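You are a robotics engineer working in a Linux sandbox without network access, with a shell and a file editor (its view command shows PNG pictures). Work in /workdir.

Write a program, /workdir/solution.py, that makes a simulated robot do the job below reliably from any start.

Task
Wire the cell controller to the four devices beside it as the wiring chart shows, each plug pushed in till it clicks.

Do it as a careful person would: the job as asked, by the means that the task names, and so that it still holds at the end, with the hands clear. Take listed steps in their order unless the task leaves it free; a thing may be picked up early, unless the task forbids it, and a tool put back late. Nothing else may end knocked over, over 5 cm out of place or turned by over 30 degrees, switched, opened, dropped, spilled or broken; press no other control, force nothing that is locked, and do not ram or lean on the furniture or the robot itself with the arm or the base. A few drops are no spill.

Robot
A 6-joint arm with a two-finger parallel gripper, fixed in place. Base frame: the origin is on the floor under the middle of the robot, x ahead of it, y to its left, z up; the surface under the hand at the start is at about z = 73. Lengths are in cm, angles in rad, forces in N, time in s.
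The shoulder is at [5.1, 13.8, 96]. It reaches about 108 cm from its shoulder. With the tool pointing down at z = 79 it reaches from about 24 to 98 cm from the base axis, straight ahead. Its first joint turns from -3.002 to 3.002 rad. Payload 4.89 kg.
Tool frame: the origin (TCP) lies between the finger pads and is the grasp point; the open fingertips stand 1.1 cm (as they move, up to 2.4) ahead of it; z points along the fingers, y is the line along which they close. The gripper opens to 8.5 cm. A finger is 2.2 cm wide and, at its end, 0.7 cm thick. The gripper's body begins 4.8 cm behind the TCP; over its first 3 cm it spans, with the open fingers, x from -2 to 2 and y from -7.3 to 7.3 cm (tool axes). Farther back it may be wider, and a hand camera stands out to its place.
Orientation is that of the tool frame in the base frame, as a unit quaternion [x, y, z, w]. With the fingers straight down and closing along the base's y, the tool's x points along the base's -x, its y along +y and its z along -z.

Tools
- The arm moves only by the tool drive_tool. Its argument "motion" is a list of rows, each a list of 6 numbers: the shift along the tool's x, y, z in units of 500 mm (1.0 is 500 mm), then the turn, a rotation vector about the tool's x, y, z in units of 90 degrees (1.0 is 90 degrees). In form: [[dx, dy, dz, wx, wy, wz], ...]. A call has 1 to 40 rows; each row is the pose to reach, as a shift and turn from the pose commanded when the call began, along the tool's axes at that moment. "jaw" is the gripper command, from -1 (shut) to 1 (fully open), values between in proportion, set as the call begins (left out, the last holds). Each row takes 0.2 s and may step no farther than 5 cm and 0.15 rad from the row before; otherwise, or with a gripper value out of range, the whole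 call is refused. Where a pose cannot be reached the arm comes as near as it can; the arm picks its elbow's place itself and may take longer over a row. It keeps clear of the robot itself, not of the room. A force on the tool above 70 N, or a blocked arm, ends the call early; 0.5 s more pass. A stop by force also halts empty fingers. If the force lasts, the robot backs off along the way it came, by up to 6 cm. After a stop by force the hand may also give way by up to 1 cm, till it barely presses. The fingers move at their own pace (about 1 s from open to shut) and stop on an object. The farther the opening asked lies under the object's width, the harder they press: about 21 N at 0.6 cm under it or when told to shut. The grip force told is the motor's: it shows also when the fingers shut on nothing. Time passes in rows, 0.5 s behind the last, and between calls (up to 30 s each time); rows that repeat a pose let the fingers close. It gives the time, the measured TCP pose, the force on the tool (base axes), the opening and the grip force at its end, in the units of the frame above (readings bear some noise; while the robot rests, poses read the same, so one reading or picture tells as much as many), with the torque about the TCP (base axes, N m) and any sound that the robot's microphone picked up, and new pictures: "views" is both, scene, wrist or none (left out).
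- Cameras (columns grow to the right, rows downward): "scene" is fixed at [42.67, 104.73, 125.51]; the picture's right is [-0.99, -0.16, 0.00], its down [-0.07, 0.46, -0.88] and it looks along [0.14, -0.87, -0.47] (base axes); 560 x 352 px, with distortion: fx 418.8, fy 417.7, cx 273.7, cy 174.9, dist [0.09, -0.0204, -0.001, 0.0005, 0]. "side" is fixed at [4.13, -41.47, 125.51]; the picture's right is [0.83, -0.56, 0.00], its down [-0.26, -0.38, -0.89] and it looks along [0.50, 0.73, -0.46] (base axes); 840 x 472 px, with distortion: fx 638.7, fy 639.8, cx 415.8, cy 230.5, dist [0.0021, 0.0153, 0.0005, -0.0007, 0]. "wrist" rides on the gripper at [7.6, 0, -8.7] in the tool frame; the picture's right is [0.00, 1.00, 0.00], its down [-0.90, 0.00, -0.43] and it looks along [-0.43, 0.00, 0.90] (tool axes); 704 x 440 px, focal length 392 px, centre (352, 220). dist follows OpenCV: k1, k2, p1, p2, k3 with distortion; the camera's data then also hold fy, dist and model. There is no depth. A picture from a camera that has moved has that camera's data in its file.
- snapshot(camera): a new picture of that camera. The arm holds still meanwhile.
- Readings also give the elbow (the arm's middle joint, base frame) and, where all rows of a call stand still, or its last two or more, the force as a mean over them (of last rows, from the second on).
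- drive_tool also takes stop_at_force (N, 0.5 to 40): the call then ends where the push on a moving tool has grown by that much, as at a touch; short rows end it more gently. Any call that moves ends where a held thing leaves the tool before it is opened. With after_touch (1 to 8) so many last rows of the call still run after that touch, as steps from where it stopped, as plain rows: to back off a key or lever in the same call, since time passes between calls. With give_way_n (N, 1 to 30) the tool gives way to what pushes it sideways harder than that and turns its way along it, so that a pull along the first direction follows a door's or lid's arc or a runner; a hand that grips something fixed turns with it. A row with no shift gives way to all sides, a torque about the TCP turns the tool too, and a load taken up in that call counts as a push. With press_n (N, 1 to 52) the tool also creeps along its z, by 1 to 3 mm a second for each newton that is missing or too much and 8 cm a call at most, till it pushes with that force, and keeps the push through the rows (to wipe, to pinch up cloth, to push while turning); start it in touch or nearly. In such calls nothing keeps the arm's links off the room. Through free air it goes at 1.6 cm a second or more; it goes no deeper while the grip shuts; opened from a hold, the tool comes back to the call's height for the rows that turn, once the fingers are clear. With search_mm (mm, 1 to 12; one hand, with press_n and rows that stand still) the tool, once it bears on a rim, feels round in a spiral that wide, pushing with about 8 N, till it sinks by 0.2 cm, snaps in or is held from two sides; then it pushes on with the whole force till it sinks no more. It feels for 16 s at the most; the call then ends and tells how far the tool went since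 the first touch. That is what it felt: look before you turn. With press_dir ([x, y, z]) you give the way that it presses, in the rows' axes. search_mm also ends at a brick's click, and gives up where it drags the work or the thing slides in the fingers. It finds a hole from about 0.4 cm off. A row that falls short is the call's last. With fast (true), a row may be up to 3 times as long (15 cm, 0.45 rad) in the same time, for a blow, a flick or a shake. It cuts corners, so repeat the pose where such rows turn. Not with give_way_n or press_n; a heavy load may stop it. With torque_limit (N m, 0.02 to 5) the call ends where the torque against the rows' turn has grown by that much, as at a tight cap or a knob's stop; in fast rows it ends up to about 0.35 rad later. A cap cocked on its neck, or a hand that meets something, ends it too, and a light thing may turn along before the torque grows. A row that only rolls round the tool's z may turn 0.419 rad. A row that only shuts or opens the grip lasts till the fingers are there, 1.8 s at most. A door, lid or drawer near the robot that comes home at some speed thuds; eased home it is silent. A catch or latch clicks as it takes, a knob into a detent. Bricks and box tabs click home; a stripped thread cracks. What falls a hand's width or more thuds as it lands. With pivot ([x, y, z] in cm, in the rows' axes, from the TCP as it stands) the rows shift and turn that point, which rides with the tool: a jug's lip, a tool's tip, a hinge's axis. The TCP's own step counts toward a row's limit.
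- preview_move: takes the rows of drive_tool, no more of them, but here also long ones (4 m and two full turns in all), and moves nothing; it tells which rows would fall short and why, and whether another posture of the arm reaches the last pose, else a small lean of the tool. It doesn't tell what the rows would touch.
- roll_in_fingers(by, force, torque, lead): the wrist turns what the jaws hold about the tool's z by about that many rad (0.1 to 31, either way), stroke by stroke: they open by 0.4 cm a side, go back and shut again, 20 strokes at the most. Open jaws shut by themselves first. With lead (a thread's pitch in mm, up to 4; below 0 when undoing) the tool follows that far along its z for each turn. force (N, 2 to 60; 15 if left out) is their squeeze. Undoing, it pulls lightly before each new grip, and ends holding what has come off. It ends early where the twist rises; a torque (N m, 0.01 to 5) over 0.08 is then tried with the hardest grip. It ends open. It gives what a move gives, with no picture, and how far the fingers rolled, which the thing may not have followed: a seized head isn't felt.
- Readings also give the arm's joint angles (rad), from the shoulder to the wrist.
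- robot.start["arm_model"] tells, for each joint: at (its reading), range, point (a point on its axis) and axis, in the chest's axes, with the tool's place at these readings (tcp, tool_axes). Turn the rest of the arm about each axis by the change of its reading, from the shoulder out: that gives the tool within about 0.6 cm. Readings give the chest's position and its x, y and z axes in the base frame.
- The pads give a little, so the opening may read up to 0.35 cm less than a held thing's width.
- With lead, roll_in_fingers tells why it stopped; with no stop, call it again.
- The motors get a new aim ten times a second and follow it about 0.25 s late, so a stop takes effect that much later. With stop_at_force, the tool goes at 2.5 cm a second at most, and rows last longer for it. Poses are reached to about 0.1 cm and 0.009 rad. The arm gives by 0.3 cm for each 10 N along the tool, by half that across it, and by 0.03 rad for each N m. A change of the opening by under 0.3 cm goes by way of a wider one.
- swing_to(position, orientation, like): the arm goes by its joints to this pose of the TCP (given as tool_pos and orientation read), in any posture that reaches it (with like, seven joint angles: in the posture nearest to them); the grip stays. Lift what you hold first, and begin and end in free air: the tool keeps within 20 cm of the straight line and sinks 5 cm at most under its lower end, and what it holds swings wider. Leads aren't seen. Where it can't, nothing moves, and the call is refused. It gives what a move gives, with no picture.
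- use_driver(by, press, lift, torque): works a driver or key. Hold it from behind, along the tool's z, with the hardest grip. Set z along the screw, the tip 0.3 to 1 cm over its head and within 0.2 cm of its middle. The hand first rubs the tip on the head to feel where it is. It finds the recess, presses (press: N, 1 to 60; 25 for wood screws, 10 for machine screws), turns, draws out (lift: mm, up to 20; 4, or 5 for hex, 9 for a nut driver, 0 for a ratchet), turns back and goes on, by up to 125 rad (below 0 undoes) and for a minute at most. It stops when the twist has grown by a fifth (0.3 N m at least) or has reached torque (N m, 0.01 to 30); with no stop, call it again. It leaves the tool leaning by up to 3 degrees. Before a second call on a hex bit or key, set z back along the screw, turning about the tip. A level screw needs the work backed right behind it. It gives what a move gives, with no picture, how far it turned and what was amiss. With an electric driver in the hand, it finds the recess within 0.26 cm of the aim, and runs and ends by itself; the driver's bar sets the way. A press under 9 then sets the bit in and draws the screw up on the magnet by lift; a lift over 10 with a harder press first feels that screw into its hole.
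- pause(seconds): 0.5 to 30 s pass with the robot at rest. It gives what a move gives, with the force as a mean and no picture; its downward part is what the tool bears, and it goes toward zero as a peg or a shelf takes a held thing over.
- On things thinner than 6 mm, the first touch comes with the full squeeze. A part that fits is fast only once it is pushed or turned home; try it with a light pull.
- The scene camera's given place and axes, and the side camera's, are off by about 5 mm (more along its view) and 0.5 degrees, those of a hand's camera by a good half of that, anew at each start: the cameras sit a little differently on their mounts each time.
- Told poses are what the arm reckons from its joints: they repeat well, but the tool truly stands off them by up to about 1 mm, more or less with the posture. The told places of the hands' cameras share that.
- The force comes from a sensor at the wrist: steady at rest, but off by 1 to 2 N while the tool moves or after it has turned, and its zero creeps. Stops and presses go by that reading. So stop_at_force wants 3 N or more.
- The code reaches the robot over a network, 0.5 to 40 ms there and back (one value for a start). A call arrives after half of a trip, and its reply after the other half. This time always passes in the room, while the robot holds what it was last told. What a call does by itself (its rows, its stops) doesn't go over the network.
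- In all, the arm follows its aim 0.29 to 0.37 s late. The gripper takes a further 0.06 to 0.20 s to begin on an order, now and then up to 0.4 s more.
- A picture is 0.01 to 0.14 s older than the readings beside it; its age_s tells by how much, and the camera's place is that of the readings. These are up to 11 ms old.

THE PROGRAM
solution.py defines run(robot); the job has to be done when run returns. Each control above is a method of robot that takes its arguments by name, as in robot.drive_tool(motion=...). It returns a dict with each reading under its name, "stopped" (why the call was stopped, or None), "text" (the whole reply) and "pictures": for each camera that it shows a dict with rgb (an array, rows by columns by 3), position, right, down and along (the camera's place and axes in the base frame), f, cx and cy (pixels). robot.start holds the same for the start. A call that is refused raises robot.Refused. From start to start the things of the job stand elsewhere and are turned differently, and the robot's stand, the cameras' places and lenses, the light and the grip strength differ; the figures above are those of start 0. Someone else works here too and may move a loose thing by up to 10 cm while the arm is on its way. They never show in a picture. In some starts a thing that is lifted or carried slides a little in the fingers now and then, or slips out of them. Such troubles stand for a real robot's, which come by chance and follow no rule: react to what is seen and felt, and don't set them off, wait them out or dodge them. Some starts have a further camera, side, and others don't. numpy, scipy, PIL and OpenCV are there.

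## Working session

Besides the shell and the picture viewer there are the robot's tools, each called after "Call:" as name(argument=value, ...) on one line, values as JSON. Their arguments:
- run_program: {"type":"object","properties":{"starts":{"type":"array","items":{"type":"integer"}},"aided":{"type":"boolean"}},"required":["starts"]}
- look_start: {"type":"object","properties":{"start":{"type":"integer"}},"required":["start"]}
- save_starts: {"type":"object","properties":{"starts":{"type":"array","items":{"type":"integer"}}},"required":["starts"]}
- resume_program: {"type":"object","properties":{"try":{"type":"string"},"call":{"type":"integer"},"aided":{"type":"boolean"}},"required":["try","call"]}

Start 0 reads:
t: 0.0
tool_pos: [53.41, 16.55, 106.55]
orientation: [0.0, 1.0, 0.0, 0.0]
contact_force: [0.0, 0.0, 0.0]
wrist_torque: [0.0, 0.0, 0.0]
grip_width: 8.52
grip_force: 0.0
joint angles: [0.066, 0.0, 0.0, 1.772, 1.772, 1.571, 0.066]
elbow: [5.89, 0.69, 138.5]
chest position: [0.0, 0.0, 95.99]
chest axes: [[1.0, 0.0, 0.0], [0.0, 1.0, 0.0], [0.0, 0.0, 1.0]]
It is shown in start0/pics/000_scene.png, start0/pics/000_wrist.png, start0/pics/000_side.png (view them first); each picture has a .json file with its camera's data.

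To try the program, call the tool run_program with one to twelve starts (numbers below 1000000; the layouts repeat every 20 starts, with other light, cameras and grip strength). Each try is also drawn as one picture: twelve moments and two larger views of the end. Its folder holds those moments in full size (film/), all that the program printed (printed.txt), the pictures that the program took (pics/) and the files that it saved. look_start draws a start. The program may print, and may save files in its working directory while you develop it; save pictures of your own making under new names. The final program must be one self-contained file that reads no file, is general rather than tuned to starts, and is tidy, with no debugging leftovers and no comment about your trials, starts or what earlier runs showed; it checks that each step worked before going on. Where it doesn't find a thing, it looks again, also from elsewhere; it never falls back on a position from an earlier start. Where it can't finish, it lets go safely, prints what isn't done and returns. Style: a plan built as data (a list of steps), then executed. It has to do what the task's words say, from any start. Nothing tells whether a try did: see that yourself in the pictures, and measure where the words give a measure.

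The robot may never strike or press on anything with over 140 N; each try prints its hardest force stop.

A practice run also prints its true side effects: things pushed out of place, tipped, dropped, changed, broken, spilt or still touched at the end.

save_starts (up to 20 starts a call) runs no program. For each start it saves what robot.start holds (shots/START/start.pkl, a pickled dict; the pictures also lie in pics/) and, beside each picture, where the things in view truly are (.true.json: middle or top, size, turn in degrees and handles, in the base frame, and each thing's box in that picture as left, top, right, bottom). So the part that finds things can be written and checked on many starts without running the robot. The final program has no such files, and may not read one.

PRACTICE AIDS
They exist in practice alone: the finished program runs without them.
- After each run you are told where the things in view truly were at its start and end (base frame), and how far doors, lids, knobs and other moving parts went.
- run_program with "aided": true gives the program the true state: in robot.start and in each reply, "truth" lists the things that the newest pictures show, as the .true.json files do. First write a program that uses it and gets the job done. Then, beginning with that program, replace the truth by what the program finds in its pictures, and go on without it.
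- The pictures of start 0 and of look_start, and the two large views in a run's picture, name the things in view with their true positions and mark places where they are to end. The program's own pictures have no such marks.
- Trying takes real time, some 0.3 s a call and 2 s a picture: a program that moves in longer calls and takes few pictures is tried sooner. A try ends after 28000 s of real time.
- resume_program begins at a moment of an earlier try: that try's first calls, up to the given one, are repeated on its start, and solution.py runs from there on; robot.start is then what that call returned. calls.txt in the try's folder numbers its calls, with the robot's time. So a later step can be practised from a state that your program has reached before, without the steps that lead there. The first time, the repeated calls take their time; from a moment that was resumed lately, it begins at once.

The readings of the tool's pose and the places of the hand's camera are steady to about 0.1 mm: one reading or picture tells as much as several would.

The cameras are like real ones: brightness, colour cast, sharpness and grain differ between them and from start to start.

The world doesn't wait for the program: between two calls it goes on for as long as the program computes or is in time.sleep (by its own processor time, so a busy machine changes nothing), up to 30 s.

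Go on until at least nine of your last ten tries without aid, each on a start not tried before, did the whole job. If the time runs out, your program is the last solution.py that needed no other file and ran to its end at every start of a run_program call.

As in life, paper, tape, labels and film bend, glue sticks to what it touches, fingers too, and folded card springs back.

```bash
cd /workdir; ls -laR . | head -50; cat start0/pics/*.json; nproc; python3 -c "import cv2, scipy, numpy; print(cv2.__version__, scipy.__version__, numpy.__version__)"
```

```text
.:
total 16
drwxr-xr-x  4 agent agent 4096 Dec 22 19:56 .
drwxr-xr-x 22 root  root  4096 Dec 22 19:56 ..
drwxr-xr-x  2 agent agent 4096 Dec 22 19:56 pics
drwxr-xr-x  3 agent agent 4096 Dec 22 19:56 start0

./pics:
total 8
drwxr-xr-x 2 agent agent 4096 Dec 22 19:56 .
drwxr-xr-x 4 agent agent 4096 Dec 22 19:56 ..

./start0:
total 12
drwxr-xr-x 3 agent agent 4096 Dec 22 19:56 .
drwxr-xr-x 4 agent agent 4096 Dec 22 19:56 ..
drwxr-xr-x 2 agent agent 4096 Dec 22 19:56 pics

./start0/pics:
total 1444
drwxr-xr-x 2 agent agent   4096 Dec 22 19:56 .
drwxr-xr-x 3 agent agent   4096 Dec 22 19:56 ..
-rw-r--r-- 1 agent agent    274 Jan  1  1970 000_scene.json
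-rw-r--r-- 1 agent agent 349803 Jan  1  1970 000_scene.png
-rw-r--r-- 1 agent agent    274 Jan  1  1970 000_side.json
-rw-r--r-- 1 agent agent 615735 Jan  1  1970 000_side.png
-rw-r--r-- 1 agent agent    195 Jan  1  1970 000_wrist.json
-rw-r--r-- 1 agent agent 483346 Jan  1  1970 000_wrist.png
{"position": [42.67, 104.73, 125.51], "right": [-0.9874, -0.1583, 0.0], "down": [-0.0742, 0.4627, -0.8834], "along": [0.1398, -0.8722, -0.4687], "f": 418.8, "cx": 273.7, "cy": 174.9, "fy": 417.7, "dist": [0.09, -0.0204, -0.001, 0.0005, 0], "model": "radial", "age_s": 0.016}{"position": [4.13, -41.47, 125.51], "right": [0.8279, -0.5608, 0.0], "down": [-0.2584, -0.3815, -0.8875], "along": [0.4977, 0.7348, -0.4608], "f": 638.7, "cx": 415.8, "cy": 230.5, "fy": 639.8, "dist": [0.0021, 0.0153, 0.0005, -0.0007, 0], "model": "radial", "age_s": 0.028}{"position": [45.76, 16.58, 115.24], "right": [-0.0003, 1.0, -0.0012], "down": [0.9023, 0.0008, 0.4311], "along": [0.4311, -0.0009, -0.9023], "f": 392.5, "cx": 352.0, "cy": 220.0, "age_s": 0.033}2
4.12.0 1.16.1 2.3.5
```

View /workdir/start0/pics/000_scene.png

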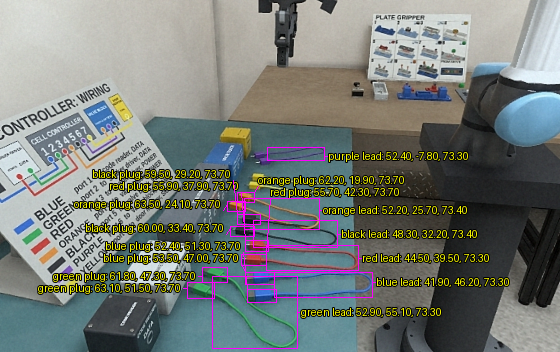

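View /workdir/start0/pics/000_wrist.png

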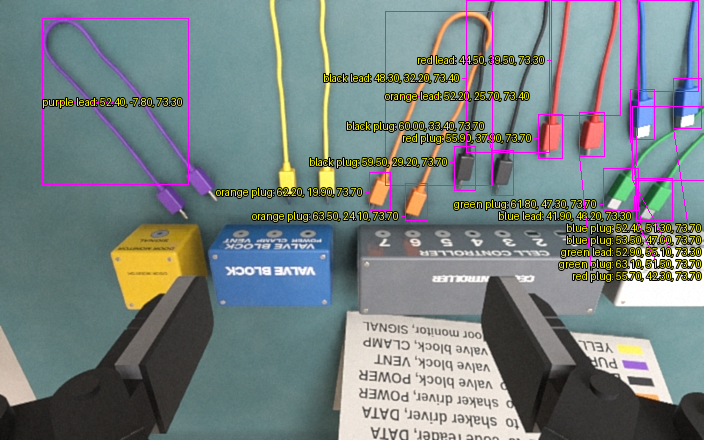

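View /workdir/start0/pics/000_side.png

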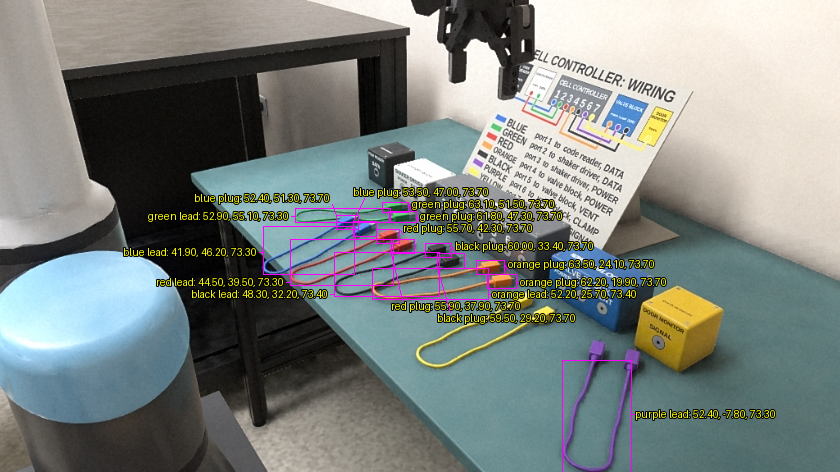

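Call:
save_starts(starts=[0,1,2,3,4,5,6,7,8,9,10,11,12,13,14,15,16,17,18,19])

```text
shots/0: start.pkl, pics/000_scene.true.json, pics/000_wrist.true.json, pics/000_side.true.json
shots/1: start.pkl, pics/000_scene.true.json, pics/000_wrist.true.json, pics/000_side.true.json
shots/2: start.pkl, pics/000_scene.true.json, pics/000_wrist.true.json, pics/000_side.true.json
shots/3: start.pkl, pics/000_scene.true.json, pics/000_wrist.true.json, pics/000_side.true.json
shots/4: start.pkl, pics/000_scene.true.json, pics/000_wrist.true.json, pics/000_side.true.json
shots/5: start.pkl, pics/000_scene.true.json, pics/000_wrist.true.json, pics/000_side.true.json
shots/6: start.pkl, pics/000_scene.true.json, pics/000_wrist.true.json, pics/000_side.true.json
shots/7: start.pkl, pics/000_scene.true.json, pics/000_wrist.true.json, pics/000_side.true.json
shots/8: start.pkl, pics/000_scene.true.json, pics/000_wrist.true.json, pics/000_side.true.json
shots/9: start.pkl, pics/000_scene.true.json, pics/000_wrist.true.json, pics/000_side.true.json
shots/10: start.pkl, pics/000_scene.true.json, pics/000_wrist.true.json, pics/000_side.true.json
shots/11: start.pkl, pics/000_scene.true.json, pics/000_wrist.true.json, pics/000_side.true.json
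shots/12: start.pkl, pics/000_scene.true.json, pics/000_wrist.true.json, pics/000_side.true.json
shots/13: start.pkl, pics/000_scene.true.json, pics/000_wrist.true.json, pics/000_side.true.json
shots/14: start.pkl, pics/000_scene.true.json, pics/000_wrist.true.json, pics/000_side.true.json
shots/15: start.pkl, pics/000_scene.true.json, pics/000_wrist.true.json, pics/000_side.true.json
shots/16: start.pkl, pics/000_scene.true.json, pics/000_wrist.true.json, pics/000_side.true.json
shots/17: start.pkl, pics/000_scene.true.json, pics/000_wrist.true.json, pics/000_side.true.json
shots/18: start.pkl, pics/000_scene.true.json, pics/000_wrist.true.json, pics/000_side.true.json
shots/19: start.pkl, pics/000_scene.true.json, pics/000_wrist.true.json, pics/000_side.true.json
```

```bash
cd /workdir; ls shots/0 shots/0/pics; python3 -c "
import pickle, json
s=pickle.load(open('shots/0/start.pkl','rb'))
for k,v in s.items():
    if k=='pictures':
        for c,p in v.items(): print(c,{a:(b if a!='rgb' else b.shape) for a,b in p.items()})
    else: print(k,v)
"; for c in scene wrist side; do cat shots/0/pics/000_$c.true.json; echo; done
```

```text
shots/0:
pics
start.pkl

shots/0/pics:
000_scene.json
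000_scene.png
000_scene.true.json
000_side.json
000_side.png
000_side.true.json
000_wrist.json
000_wrist.png
000_wrist.true.json
stopped None
text t: 0.0
tool_pos: [53.41, 16.55, 106.55]
orientation: [0.0, 1.0, 0.0, 0.0]
contact_force: [0.0, 0.0, 0.0]
wrist_torque: [0.0, 0.0, 0.0]
grip_width: 8.52
grip_force: 0.0
joint angles: [0.066, 0.0, 0.0, 1.772, 1.772, 1.571, 0.066]
elbow: [5.89, 0.69, 138.5]
chest position: [0.0, 0.0, 95.99]
chest axes: [[1.0, 0.0, 0.0], [0.0, 1.0, 0.0], [0.0, 0.0, 1.0]]
t 0.0
tool_pos [53.41, 16.55, 106.55]
orientation [0.0, 1.0, 0.0, 0.0]
contact_force [0.0, 0.0, 0.0]
wrist_torque [0.0, 0.0, 0.0]
grip_width 8.52
grip_force 0.0
joint angles [0.066, 0.0, 0.0, 1.772, 1.772, 1.571, 0.066]
elbow [5.89, 0.69, 138.5]
chest position [0.0, 0.0, 95.99]
chest axes [[1.0, 0.0, 0.0], [0.0, 1.0, 0.0], [0.0, 0.0, 1.0]]
scene {'position': array([ 42.67, 104.73, 125.51]), 'right': array([-0.9874, -0.1583,  0.    ]), 'down': array([-0.0742,  0.4627, -0.8834]), 'along': array([ 0.1398, -0.8722, -0.4687]), 'f': 418.8, 'cx': 273.7, 'cy': 174.9, 'fy': 417.7, 'dist': array([ 0.09  , -0.0204, -0.001 ,  0.0005,  0.    ]), 'model': 'radial', 'age_s': 0.016, 'rgb': (352, 560, 3)}
wrist {'position': array([ 45.76,  16.58, 115.24]), 'right': array([-3.0e-04,  1.0e+00, -1.2e-03]), 'down': array([9.023e-01, 8.000e-04, 4.311e-01]), 'along': array([ 4.311e-01, -9.000e-04, -9.023e-01]), 'f': 392.5, 'cx': 352.0, 'cy': 220.0, 'age_s': 0.033, 'rgb': (440, 704, 3)}
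side {'position': array([  4.13, -41.47, 125.51]), 'right': array([ 0.8279, -0.5608,  0.    ]), 'down': array([-0.2584, -0.3815, -0.8875]), 'along': array([ 0.4977,  0.7348, -0.4608]), 'f': 638.7, 'cx': 415.8, 'cy': 230.5, 'fy': 639.8, 'dist': array([ 0.0021,  0.0153,  0.0005, -0.0007,  0.    ]), 'model': 'radial', 'age_s': 0.028, 'rgb': (472, 840, 3)}
arm_model {'at': [0.06615, -0.0007, 0.0, 1.77099, 1.77081, 1.57115, 0.06667], 'range': [[-2.96706, 2.96706], [-1.65806, 1.95477], [0.0, 0.0], [0.03491, 2.86234], [-1.15192, 4.76475], [-2.96706, 2.96706], [-3.05433, 3.05433]], 'point': [[6.0, 0.0, 0.0], [5.09, 13.77, 0.0], [5.09, 13.77, 0.0], [5.92, 0.7, 42.5], [44.26, 3.24, 34.73], [43.42, 15.91, 34.73], [53.4, 16.57, 24.73]], 'axis': [[0.0, 0.0, 1.0], [-0.0661, 0.9978, 0.0], [0.0, 0.0, 0.0], [-0.0661, 0.9978, 0.0], [0.0661, -0.9978, 0.0], [-0.9978, -0.0661, -0.0004], [0.0004, -0.0004, -1.0]], 'slides': [False, False, False, False, False, False, False], 'tcp': [53.41, 16.56, 10.53], 'tool_axes': [[-1.0, 0.0005, -0.0004], [0.0005, 1.0, -0.0004], [0.0004, -0.0004, -1.0]]}
{"time_s": 0.0, "things": [{"name": "blue lead", "centre": [41.9, 46.2, 73.3], "corners": [[50.2, 50.7, 73.7], [34.3, 46.0, 73.2], [34.6, 42.8, 73.2], [51.3, 46.4, 73.7]], "top_z": 73.7, "box": [274, 272, 372, 297]}, {"name": "blue plug", "centre": [52.4, 51.3, 73.7], "size": [1.6, 1.4, 5.0], "yaw": -75.0, "tilt": 90, "foot_top_z": [73.0, 74.4], "box": [247, 289, 276, 302]}, {"name": "blue plug", "centre": [53.5, 47.0, 73.7], "size": [1.6, 1.4, 5.0], "yaw": -75.0, "tilt": 90, "foot_top_z": [73.0, 74.4], "box": [245, 272, 274, 284]}, {"name": "green lead", "centre": [52.9, 55.1, 73.3], "corners": [[48.0, 60.7, 73.2], [45.8, 58.3, 73.2], [59.6, 48.0, 73.7], [60.9, 52.2, 73.7]], "top_z": 73.7, "box": [212, 276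, 297, 348]}, {"name": "green plug", "centre": [63.1, 51.5, 73.7], "size": [1.6, 1.4, 5.0], "yaw": -106.0, "tilt": 90, "foot_top_z": [73.0, 74.4], "box": [187, 282, 214, 298]}, {"name": "green plug", "centre": [61.8, 47.3, 73.7], "size": [1.6, 1.4, 5.0], "yaw": -106.0, "tilt": 90, "foot_top_z": [73.0, 74.4], "box": [202, 267, 227, 282]}, {"name": "red lead", "centre": [44.5, 39.5, 73.3], "corners": [[53.5, 42.2, 73.7], [36.9, 41.0, 73.2], [37.4, 37.0, 73.2], [53.8, 37.8, 73.7]], "top_z": 73.7, "box": [266, 245, 358, 270]}, {"name": "red plug", "centre": [55.7, 42.3, 73.7], "size": [1.6, 1.4, 4.6], "yaw": -87.0, "tilt": 90, "foot_top_z": [73.0, 74.4], "box": [241, 254, 266, 265]}, {"name": "red plug", "centre": [55.9, 37.9, 73.7], "size": [1.6, 1.4, 4.6], "yaw": -87.0, "tilt": 90, "foot_top_z": [73.0, 74.4], "box": [245, 240, 268, 251]}, {"name": "orange lead", "centre": [52.2, 25.7, 73.4], "corners": [[45.6, 29.9, 73.7], [44.5, 26.5, 73.9], [60.2, 20.6, 73.7], [61.4, 24.7, 73.7]], "top_z": 73.9, "box": [244, 198, 319, 229]}, {"name": "orange plug", "centre": [63.5, 24.1, 73.7], "size": [1.6, 1.4, 4.6], "yaw": -107.0, "tilt": 90, "foot_top_z": [73.0, 74.4], "box": [227, 201, 245, 211]}, {"name": "orange plug", "centre": [62.2, 19.9, 73.7], "size": [1.6, 1.4, 4.6], "yaw": -109.0, "tilt": 90, "foot_top_z": [73.0, 74.4], "box": [237, 192, 254, 202]}, {"name": "black lead", "centre": [48.3, 32.2, 73.4], "corners": [[41.6, 34.7, 73.2], [40.6, 31.2, 73.2], [57.1, 29.3, 73.8], [57.7, 33.6, 73.7]], "top_z": 73.8, "box": [253, 220, 337, 247]}, {"name": "black plug", "centre": [60.0, 33.4, 73.7], "size": [1.6, 1.4, 5.1], "yaw": -94.0, "tilt": 90, "foot_top_z": [73.0, 74.4], "box": [230, 226, 254, 236]}, {"name": "black plug", "centre": [59.5, 29.2, 73.7], "size": [1.6, 1.4, 5.1], "yaw":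 -94.0, "tilt": 88, "foot_top_z": [73.0, 74.5], "box": [237, 214, 260, 224]}, {"name": "purple lead", "centre": [52.4, -7.8, 73.3], "corners": [[59.1, -1.2, 73.7], [45.0, -10.2, 73.2], [46.8, -13.3, 73.2], [61.4, -5.0, 73.7]], "top_z": 73.7, "box": [267, 147, 324, 160]}]}
{"time_s": 0.0, "things": [{"name": "blue lead", "centre": [41.9, 46.2, 73.3], "corners": [[50.2, 50.7, 73.7], [34.3, 46.0, 73.2], [34.6, 42.8, 73.2], [51.3, 46.4, 73.7]], "top_z": 73.7, "box": [638, 0, 698, 91]}, {"name": "blue plug", "centre": [52.4, 51.3, 73.7], "size": [1.6, 1.4, 5.0], "yaw": -75.0, "tilt": 90, "foot_top_z": [73.0, 74.4], "box": [673, 78, 701, 128]}, {"name": "blue plug", "centre": [53.5, 47.0, 73.7], "size": [1.6, 1.4, 5.0], "yaw": -75.0, "tilt": 90, "foot_top_z": [73.0, 74.4], "box": [630, 89, 654, 139]}, {"name": "green lead", "centre": [52.9, 55.1, 73.3], "corners": [[48.0, 60.7, 73.2], [45.8, 58.3, 73.2], [59.6, 48.0, 73.7], [60.9, 52.2, 73.7]], "top_z": 73.7, "box": [632, 106, 704, 180]}, {"name": "green plug", "centre": [63.1, 51.5, 73.7], "size": [1.6, 1.4, 5.0], "yaw": -106.0, "tilt": 90, "foot_top_z": [73.0, 74.4], "box": [636, 178, 672, 220]}, {"name": "green plug", "centre": [61.8, 47.3, 73.7], "size": [1.6, 1.4, 5.0], "yaw": -106.0, "tilt": 90, "foot_top_z": [73.0, 74.4], "box": [603, 168, 638, 210]}, {"name": "red lead", "centre": [44.5, 39.5, 73.3], "corners": [[53.5, 42.2, 73.7], [36.9, 41.0, 73.2], [37.4, 37.0, 73.2], [53.8, 37.8, 73.7]], "top_z": 73.7, "box": [551, 0, 620, 115]}, {"name": "red plug", "centre": [55.7, 42.3, 73.7], "size": [1.6, 1.4, 4.6], "yaw": -87.0, "tilt": 90, "foot_top_z": [73.0, 74.4], "box": [579, 112, 604, 156]}, {"name": "red plug", "centre": [55.9, 37.9, 73.7], "size": [1.6, 1.4, 4.6], "yaw": -87.0, "tilt": 90, "foot_top_z": [73.0, 74.4],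 "box": [538, 114, 562, 158]}, {"name": "orange lead", "centre": [52.2, 25.7, 73.4], "corners": [[45.6, 29.9, 73.7], [44.5, 26.5, 73.9], [60.2, 20.6, 73.7], [61.4, 24.7, 73.7]], "top_z": 73.9, "box": [385, 11, 492, 185]}, {"name": "orange plug", "centre": [63.5, 24.1, 73.7], "size": [1.6, 1.4, 4.6], "yaw": -107.0, "tilt": 90, "foot_top_z": [73.0, 74.4], "box": [405, 183, 427, 220]}, {"name": "orange plug", "centre": [62.2, 19.9, 73.7], "size": [1.6, 1.4, 4.6], "yaw": -109.0, "tilt": 90, "foot_top_z": [73.0, 74.4], "box": [369, 172, 390, 210]}, {"name": "black lead", "centre": [48.3, 32.2, 73.4], "corners": [[41.6, 34.7, 73.2], [40.6, 31.2, 73.2], [57.1, 29.3, 73.8], [57.7, 33.6, 73.7]], "top_z": 73.8, "box": [466, 0, 549, 152]}, {"name": "black plug", "centre": [60.0, 33.4, 73.7], "size": [1.6, 1.4, 5.1], "yaw": -94.0, "tilt": 90, "foot_top_z": [73.0, 74.4], "box": [491, 150, 513, 195]}, {"name": "black plug", "centre": [59.5, 29.2, 73.7], "size": [1.6, 1.4, 5.1], "yaw": -94.0, "tilt": 88, "foot_top_z": [73.0, 74.5], "box": [454, 146, 475, 190]}, {"name": "purple lead", "centre": [52.4, -7.8, 73.3], "corners": [[59.1, -1.2, 73.7], [45.0, -10.2, 73.2], [46.8, -13.3, 73.2], [61.4, -5.0, 73.7]], "top_z": 73.7, "box": [42, 18, 188, 184]}]}
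{"time_s": 0.0, "things": [{"name": "blue lead", "centre": [41.9, 46.2, 73.3], "corners": [[50.2, 50.7, 73.7], [34.3, 46.0, 73.2], [34.6, 42.8, 73.2], [51.3, 46.4, 73.7]], "top_z": 73.7, "box": [263, 226, 354, 274]}, {"name": "blue plug", "centre": [52.4, 51.3, 73.7], "size": [1.6, 1.4, 5.0], "yaw": -75.0, "tilt": 90, "foot_top_z": [73.0, 74.4], "box": [336, 215, 358, 229]}, {"name": "blue plug", "centre": [53.5, 47.0, 73.7], "size": [1.6, 1.4, 5.0], "yaw": -75.0, "tilt": 90, "foot_top_z": [73.0, 74.4], "box": [353, 221, 376, 236]}, {"name": "green lead", "centre": [52.9, 55.1, 73.3], "corners": [[48.0, 60.7, 73.2], [45.8, 58.3, 73.2], [59.6, 48.0, 73.7], [60.9, 52.2, 73.7]], "top_z": 73.7, "box": [295, 208, 390, 222]}, {"name": "green plug", "centre": [63.1, 51.5, 73.7], "size": [1.6, 1.4, 5.0], "yaw": -106.0, "tilt": 90, "foot_top_z": [73.0, 74.4], "box": [382, 202, 408, 212]}, {"name": "green plug", "centre": [61.8, 47.3, 73.7], "size": [1.6, 1.4, 5.0], "yaw": -106.0, "tilt": 90, "foot_top_z": [73.0, 74.4], "box": [389, 211, 416, 222]}, {"name": "red lead", "centre": [44.5, 39.5, 73.3], "corners": [[53.5, 42.2, 73.7], [36.9, 41.0, 73.2], [37.4, 37.0, 73.2], [53.8, 37.8, 73.7]], "top_z": 73.7, "box": [290, 239, 393, 285]}, {"name": "red plug", "centre": [55.7, 42.3, 73.7], "size": [1.6, 1.4, 4.6], "yaw": -87.0, "tilt": 90, "foot_top_z": [73.0, 74.4], "box": [376, 229, 399, 243]}, {"name": "red plug", "centre": [55.9, 37.9, 73.7], "size": [1.6, 1.4, 4.6], "yaw": -87.0, "tilt": 90, "foot_top_z": [73.0, 74.4], "box": [391, 239, 414, 253]}, {"name": "orange lead", "centre": [52.2, 25.7, 73.4], "corners": [[45.6, 29.9, 73.7], [44.5, 26.5, 73.9], [60.2, 20.6, 73.7], [61.4, 24.7, 73.7]], "top_z": 73.9, "box": [372, 268, 488, 299]}, {"name": "orange plug", "centre": [63.5, 24.1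, 73.7], "size": [1.6, 1.4, 4.6], "yaw": -107.0, "tilt": 90, "foot_top_z": [73.0, 74.4], "box": [476, 260, 504, 274]}, {"name": "orange plug", "centre": [62.2, 19.9, 73.7], "size": [1.6, 1.4, 4.6], "yaw": -109.0, "tilt": 90, "foot_top_z": [73.0, 74.4], "box": [487, 274, 516, 288]}, {"name": "black lead", "centre": [48.3, 32.2, 73.4], "corners": [[41.6, 34.7, 73.2], [40.6, 31.2, 73.2], [57.1, 29.3, 73.8], [57.7, 33.6, 73.7]], "top_z": 73.8, "box": [334, 252, 439, 296]}, {"name": "black plug", "centre": [60.0, 33.4, 73.7], "size": [1.6, 1.4, 5.1], "yaw": -94.0, "tilt": 90, "foot_top_z": [73.0, 74.4], "box": [425, 243, 451, 257]}, {"name": "black plug", "centre": [59.5, 29.2, 73.7], "size": [1.6, 1.4, 5.1], "yaw": -94.0, "tilt": 88, "foot_top_z": [73.0, 74.5], "box": [437, 253, 464, 268]}, {"name": "purple lead", "centre": [52.4, -7.8, 73.3], "corners": [[59.1, -1.2, 73.7], [45.0, -10.2, 73.2], [46.8, -13.3, 73.2], [61.4, -5.0, 73.7]], "top_z": 73.7, "box": [562, 360, 631, 472]}]}
```

```bash
cd /workdir; mkdir -p v; cat > mont.py <<'E'
import pickle, cv2, numpy as np
for g in range(5):
    rows=[]
    for s in range(g*4,g*4+4):
        st=pickle.load(open(f'shots/{s}/start.pkl','rb'))
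        ims=[]
        for c in ['wrist','side','scene']:
            if c in st['pictures']:
                im=st['pictures'][c]['rgb'][:,:,::-1]
                h,w=im.shape[:2]
                im=cv2.resize(im,(int(w*400/h),400),interpolation=cv2.INTER_AREA)
            else: im=np.zeros((400,700,3),np.uint8)
            ims.append(im)
        r=np.hstack(ims); r=np.pad(r,((0,0),(0,2100-r.shape[1]),(0,0)))
        cv2.putText(r,str(s),(5,30),0,1,(0,0,255),2)
        rows.append(r)
        print(s,st['tool_pos'],st['orientation'],{c:(p['rgb'].shape,p['f'],p['position'].tolist()) for c,p in st['pictures'].items()}, st['chest position'])
    cv2.imwrite(f'v/m{g}.png',np.vstack(rows))
E
python3 mont.py
```

```text
0 [53.41, 16.55, 106.55] [0.0, 1.0, 0.0, 0.0] {'scene': ((352, 560, 3), 418.8, [42.67, 104.73, 125.51]), 'wrist': ((440, 704, 3), 392.5, [45.76, 16.58, 115.24]), 'side': ((472, 840, 3), 638.7, [4.13, -41.47, 125.51])} [0.0, 0.0, 95.99]
1 [54.36, 30.21, 104.29] [-0.001, 1.0, 0.001, 0.001] {'scene': ((352, 560, 3), 392.0, [44.79, -40.78, 146.78]), 'wrist': ((440, 704, 3), 392.5, [46.69, 30.18, 112.98]), 'side': ((472, 840, 3), 640.4, [35.97, -93.38, 112.67])} [-0.01, -0.01, 96.0]
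2 [45.32, 35.07, 101.46] [0.0, 1.0, 0.0, 0.0] {'scene': ((352, 560, 3), 455.5, [34.42, -66.92, 104.96]), 'wrist': ((440, 704, 3), 392.5, [37.7, 35.08, 110.19]), 'side': ((472, 840, 3), 496.7, [21.72, 86.92, 123.85])} [-0.01, -0.0, 95.99]
3 [30.2, 53.42, 100.69] [-0.001, 1.0, 0.0, 0.0] {'scene': ((352, 560, 3), 424.8, [33.17, -52.75, 108.71]), 'wrist': ((440, 704, 3), 392.5, [22.55, 53.39, 109.38]), 'side': ((472, 840, 3), 535.8, [38.96, 112.25, 113.63])} [-0.01, -0.0, 96.0]
4 [27.11, 40.85, 103.81] [0.0, 1.0, 0.0, 0.0] {'scene': ((352, 560, 3), 424.1, [27.29, 101.02, 115.62]), 'wrist': ((440, 704, 3), 392.5, [19.51, 40.84, 112.5]), 'side': ((472, 840, 3), 569.4, [24.38, -51.26, 115.62])} [-0.0, 0.0, 96.0]
5 [61.13, 10.45, 110.82] [0.0, 1.0, 0.0, 0.001] {'scene': ((352, 560, 3), 424.3, [21.61, 99.76, 113.56]), 'wrist': ((440, 704, 3), 392.5, [53.48, 10.43, 119.5]), 'side': ((472, 840, 3), 593.3, [19.19, -53.35, 112.57])} [-0.03, 0.01, 95.99]
6 [48.03, -6.82, 101.77] [-0.001, 1.0, 0.0, 0.0] {'scene': ((352, 560, 3), 347.7, [25.81, 47.4, 172.15]), 'wrist': ((440, 704, 3), 392.5, [40.41, -6.83, 110.48]), 'side': ((472, 840, 3), 640.4, [14.01, -46.7, 105.01])} [-0.01, 0.0, 96.0]
7 [60.3, -21.0, 103.92] [-0.001, 1.0, 0.0, 0.0] {'scene': ((352, 560, 3), 455.0, [12.32, -52.66, 110.3]), 'wrist': ((440, 704, 3), 392.5, [52.66, -21.03, 112.62]), 'side': ((472, 840, 3), 607.1, [19.08, 93.14, 110.29])} [-0.01, -0.0, 96.01]
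8 [48.33, -12.58, 107.1] [0.0, 1.0, 0.0, 0.0] {'scene': ((352, 560, 3), 411.5, [39.43, -68.32, 110.94]), 'wrist': ((440, 704, 3), 392.5, [40.67, -12.56, 115.8]), 'side': ((472, 840, 3), 549.2, [33.69, 93.18, 110.93])} [-0.0, -0.0, 95.99]
9 [48.97, 30.7, 109.4] [0.0, 1.0, 0.0, 0.001] {'scene': ((352, 560, 3), 419.1, [26.13, -24.89, 160.19]), 'wrist': ((440, 704, 3), 392.5, [41.32, 30.7, 118.1]), 'side': ((472, 840, 3), 570.9, [6.68, 96.35, 121.38])} [0.01, 0.01, 95.98]
10 [25.23, 56.1, 106.24] [0.001, 1.0, 0.0, 0.001] {'scene': ((352, 560, 3), 436.0, [9.01, -22.86, 145.69]), 'wrist': ((440, 704, 3), 392.5, [17.57, 56.13, 114.92]), 'side': ((472, 840, 3), 561.7, [33.95, 108.21, 120.38])} [0.0, 0.02, 96.0]
11 [33.65, 51.37, 100.77] [0.0, 1.0, 0.0, 0.0] {'scene': ((352, 560, 3), 420.6, [35.08, 103.37, 122.23]), 'wrist': ((440, 704, 3), 392.5, [26.02, 51.37, 109.47]), 'side': ((472, 840, 3), 560.6, [26.47, -47.81, 122.23])} [0.0, -0.01, 95.99]
12 [39.23, 29.4, 101.84] [0.0, 1.0, 0.001, -0.001] {'scene': ((352, 560, 3), 425.8, [28.34, -40.86, 139.22]), 'wrist': ((440, 704, 3), 392.5, [31.6, 29.36, 110.58]), 'side': ((472, 840, 3), 593.1, [18.88, 88.47, 116.88])} [-0.01, 0.01, 96.0]
13 [46.18, -20.11, 109.88] [-0.001, 1.0, -0.001, 0.0] {'scene': ((352, 560, 3), 408.2, [-18.95, -49.56, 115.87]), 'wrist': ((440, 704, 3), 392.5, [38.55, -20.12, 118.61]), 'side': ((472, 840, 3), 574.0, [82.08, 67.6, 115.87])} [0.01, 0.01, 95.99]
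14 [60.23, 13.46, 106.71] [0.0, 1.0, -0.001, 0.0] {'scene': ((352, 560, 3), 467.7, [8.13, -43.77, 115.31]), 'wrist': ((440, 704, 3), 392.5, [52.6, 13.47, 115.42]), 'side': ((472, 840, 3), 532.9, [13.29, 95.98, 115.31])} [-0.01, -0.0, 96.03]
15 [24.55, 52.55, 109.25] [-0.001, 1.0, -0.001, 0.0] {'scene': ((352, 560, 3), 381.6, [13.39, -42.48, 134.48]), 'wrist': ((440, 704, 3), 392.5, [16.88, 52.54, 117.96]), 'side': ((472, 840, 3), 579.5, [5.18, 96.81, 118.44])} [0.01, -0.01, 96.0]
16 [47.66, 38.06, 106.17] [0.0, 1.0, 0.0, 0.0] {'scene': ((352, 560, 3), 467.7, [-5.62, 93.6, 105.8]), 'wrist': ((440, 704, 3), 392.5, [40.03, 38.07, 114.85]), 'side': ((472, 840, 3), 486.3, [32.4, -41.11, 140.53])} [-0.01, 0.01, 96.0]
17 [18.62, 45.03, 109.83] [-0.001, 1.0, 0.001, 0.0] {'scene': ((352, 560, 3), 448.6, [34.63, -49.88, 110.31]), 'wrist': ((440, 704, 3), 392.5, [10.99, 45.02, 118.55]), 'side': ((472, 840, 3), 575.3, [2.93, 106.16, 110.93])} [0.01, 0.01, 96.0]
18 [23.66, 46.82, 102.73] [0.0, 1.0, 0.0, -0.001] {'scene': ((352, 560, 3), 461.5, [29.24, -50.86, 110.75]), 'wrist': ((440, 704, 3), 392.5, [16.03, 46.84, 111.46]), 'side': ((472, 840, 3), 637.1, [27.55, 109.39, 116.03])} [-0.0, -0.01, 95.99]
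19 [52.82, 18.8, 106.79] [0.0, 1.0, 0.0, -0.001] {'scene': ((352, 560, 3), 467.7, [-19.47, -40.5, 108.23]), 'wrist': ((440, 704, 3), 392.5, [45.18, 18.81, 115.5]), 'side': ((472, 840, 3), 640.4, [73.27, 70.08, 107.52])} [0.01, -0.0, 96.01]
```

View /workdir/v/m0.png

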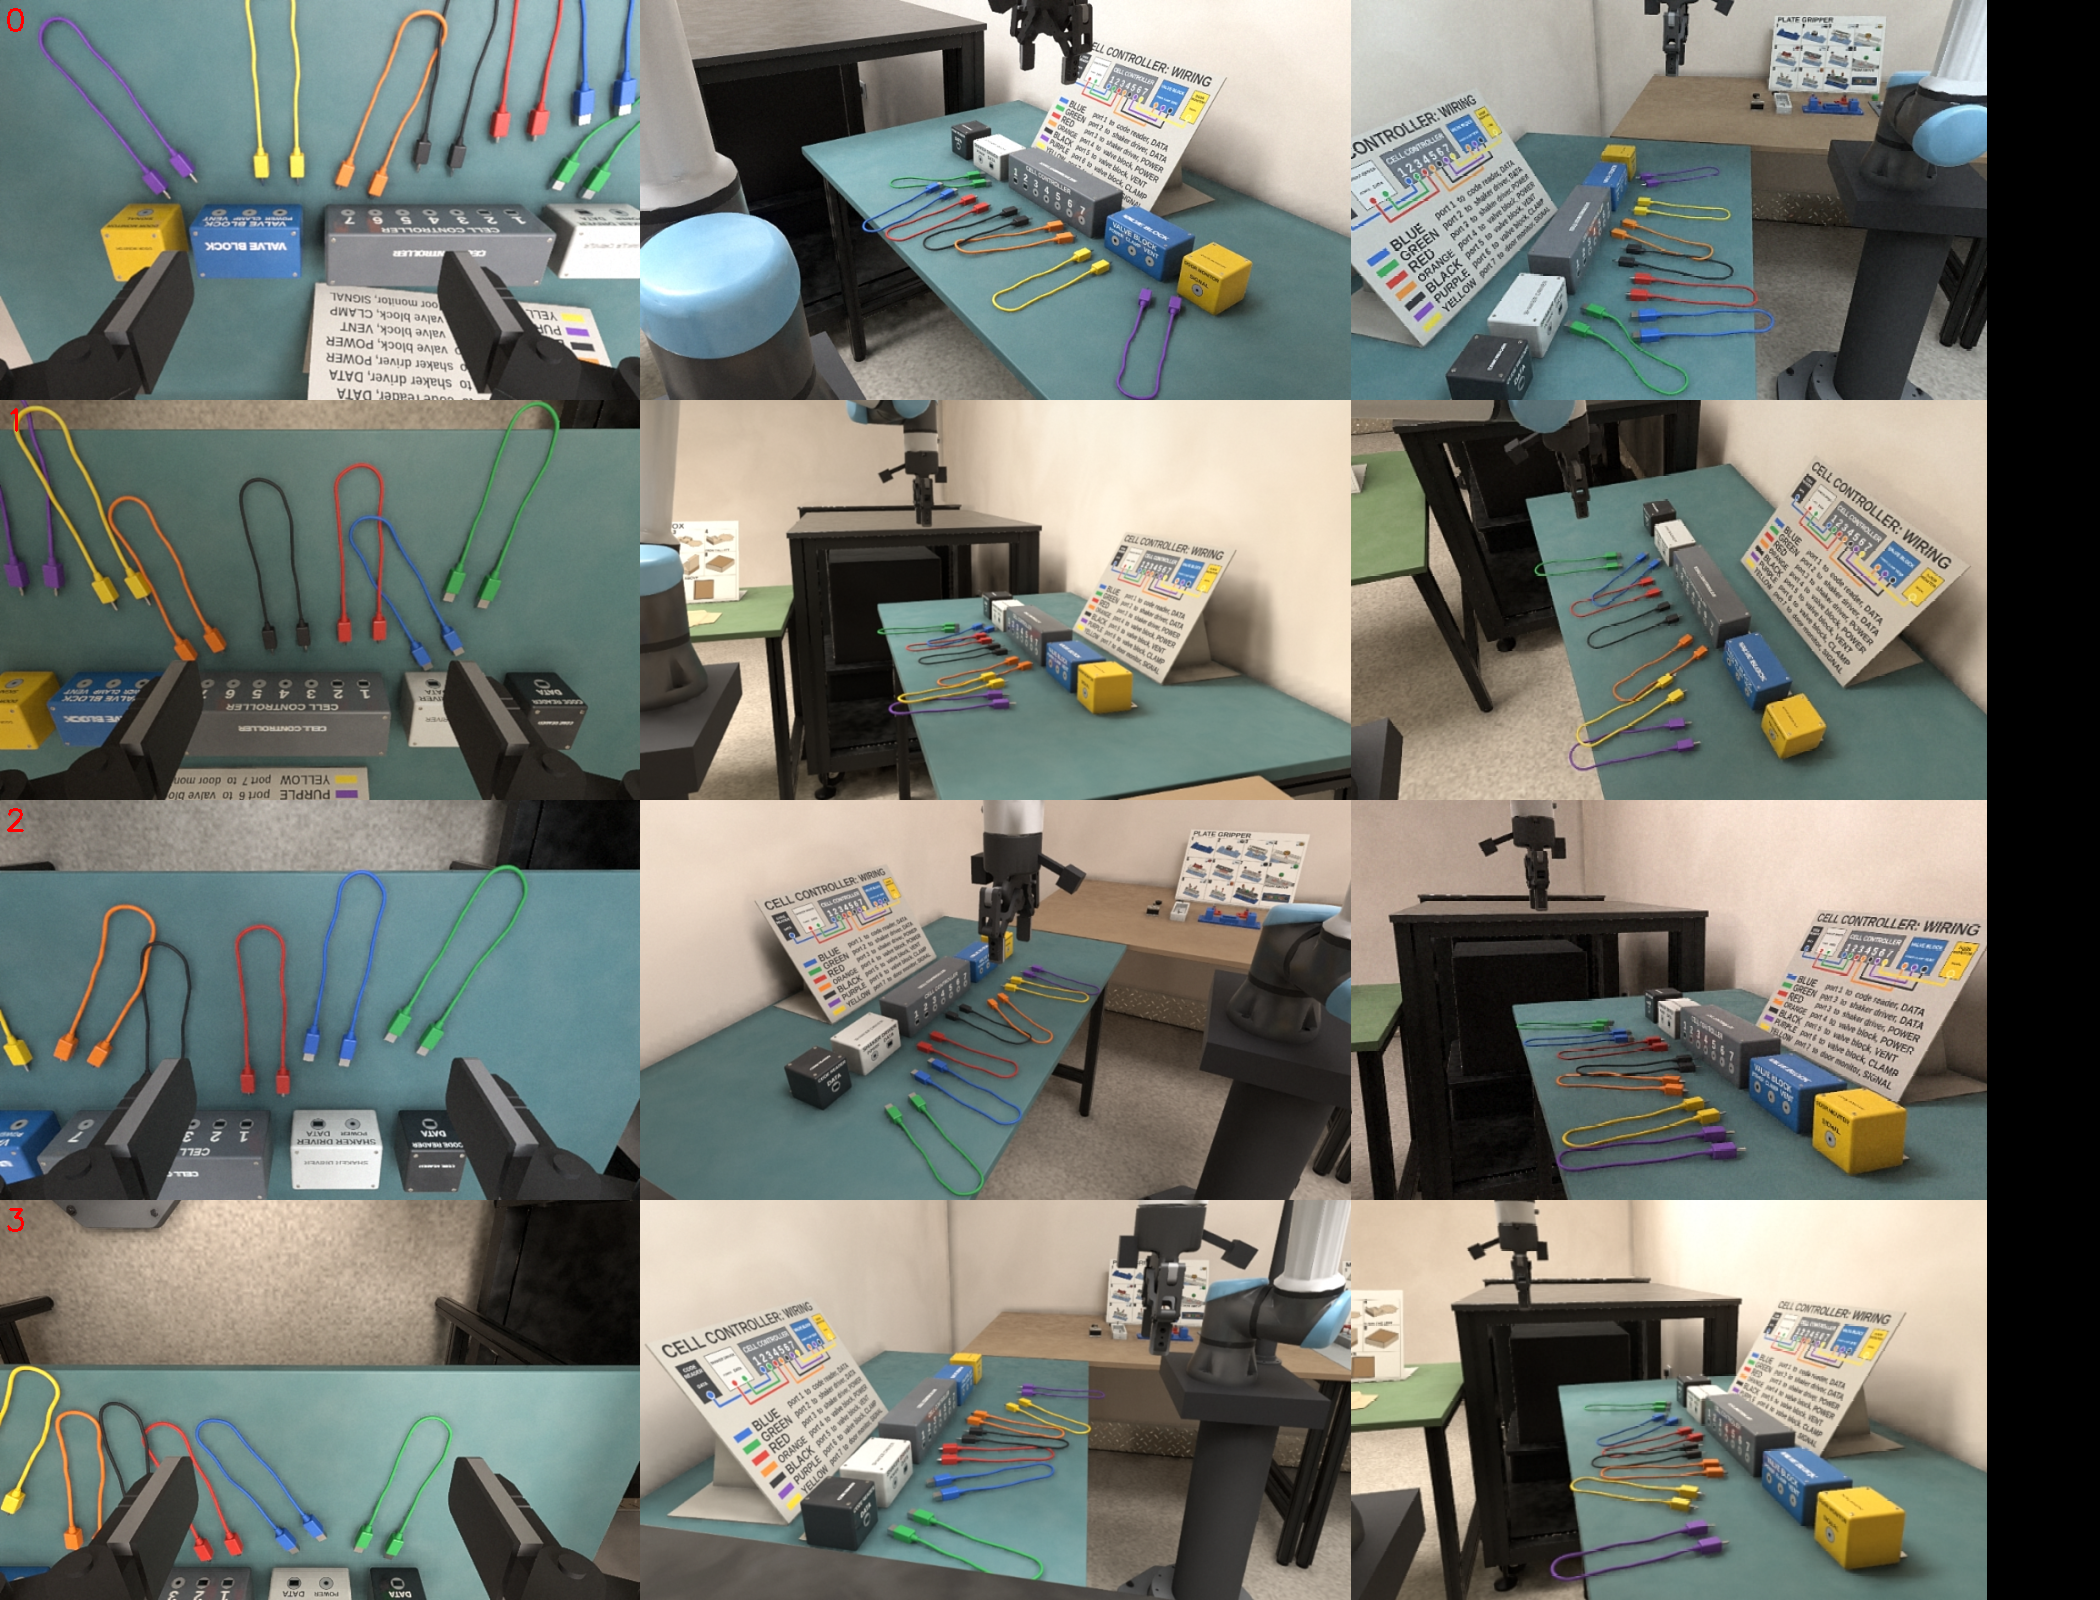

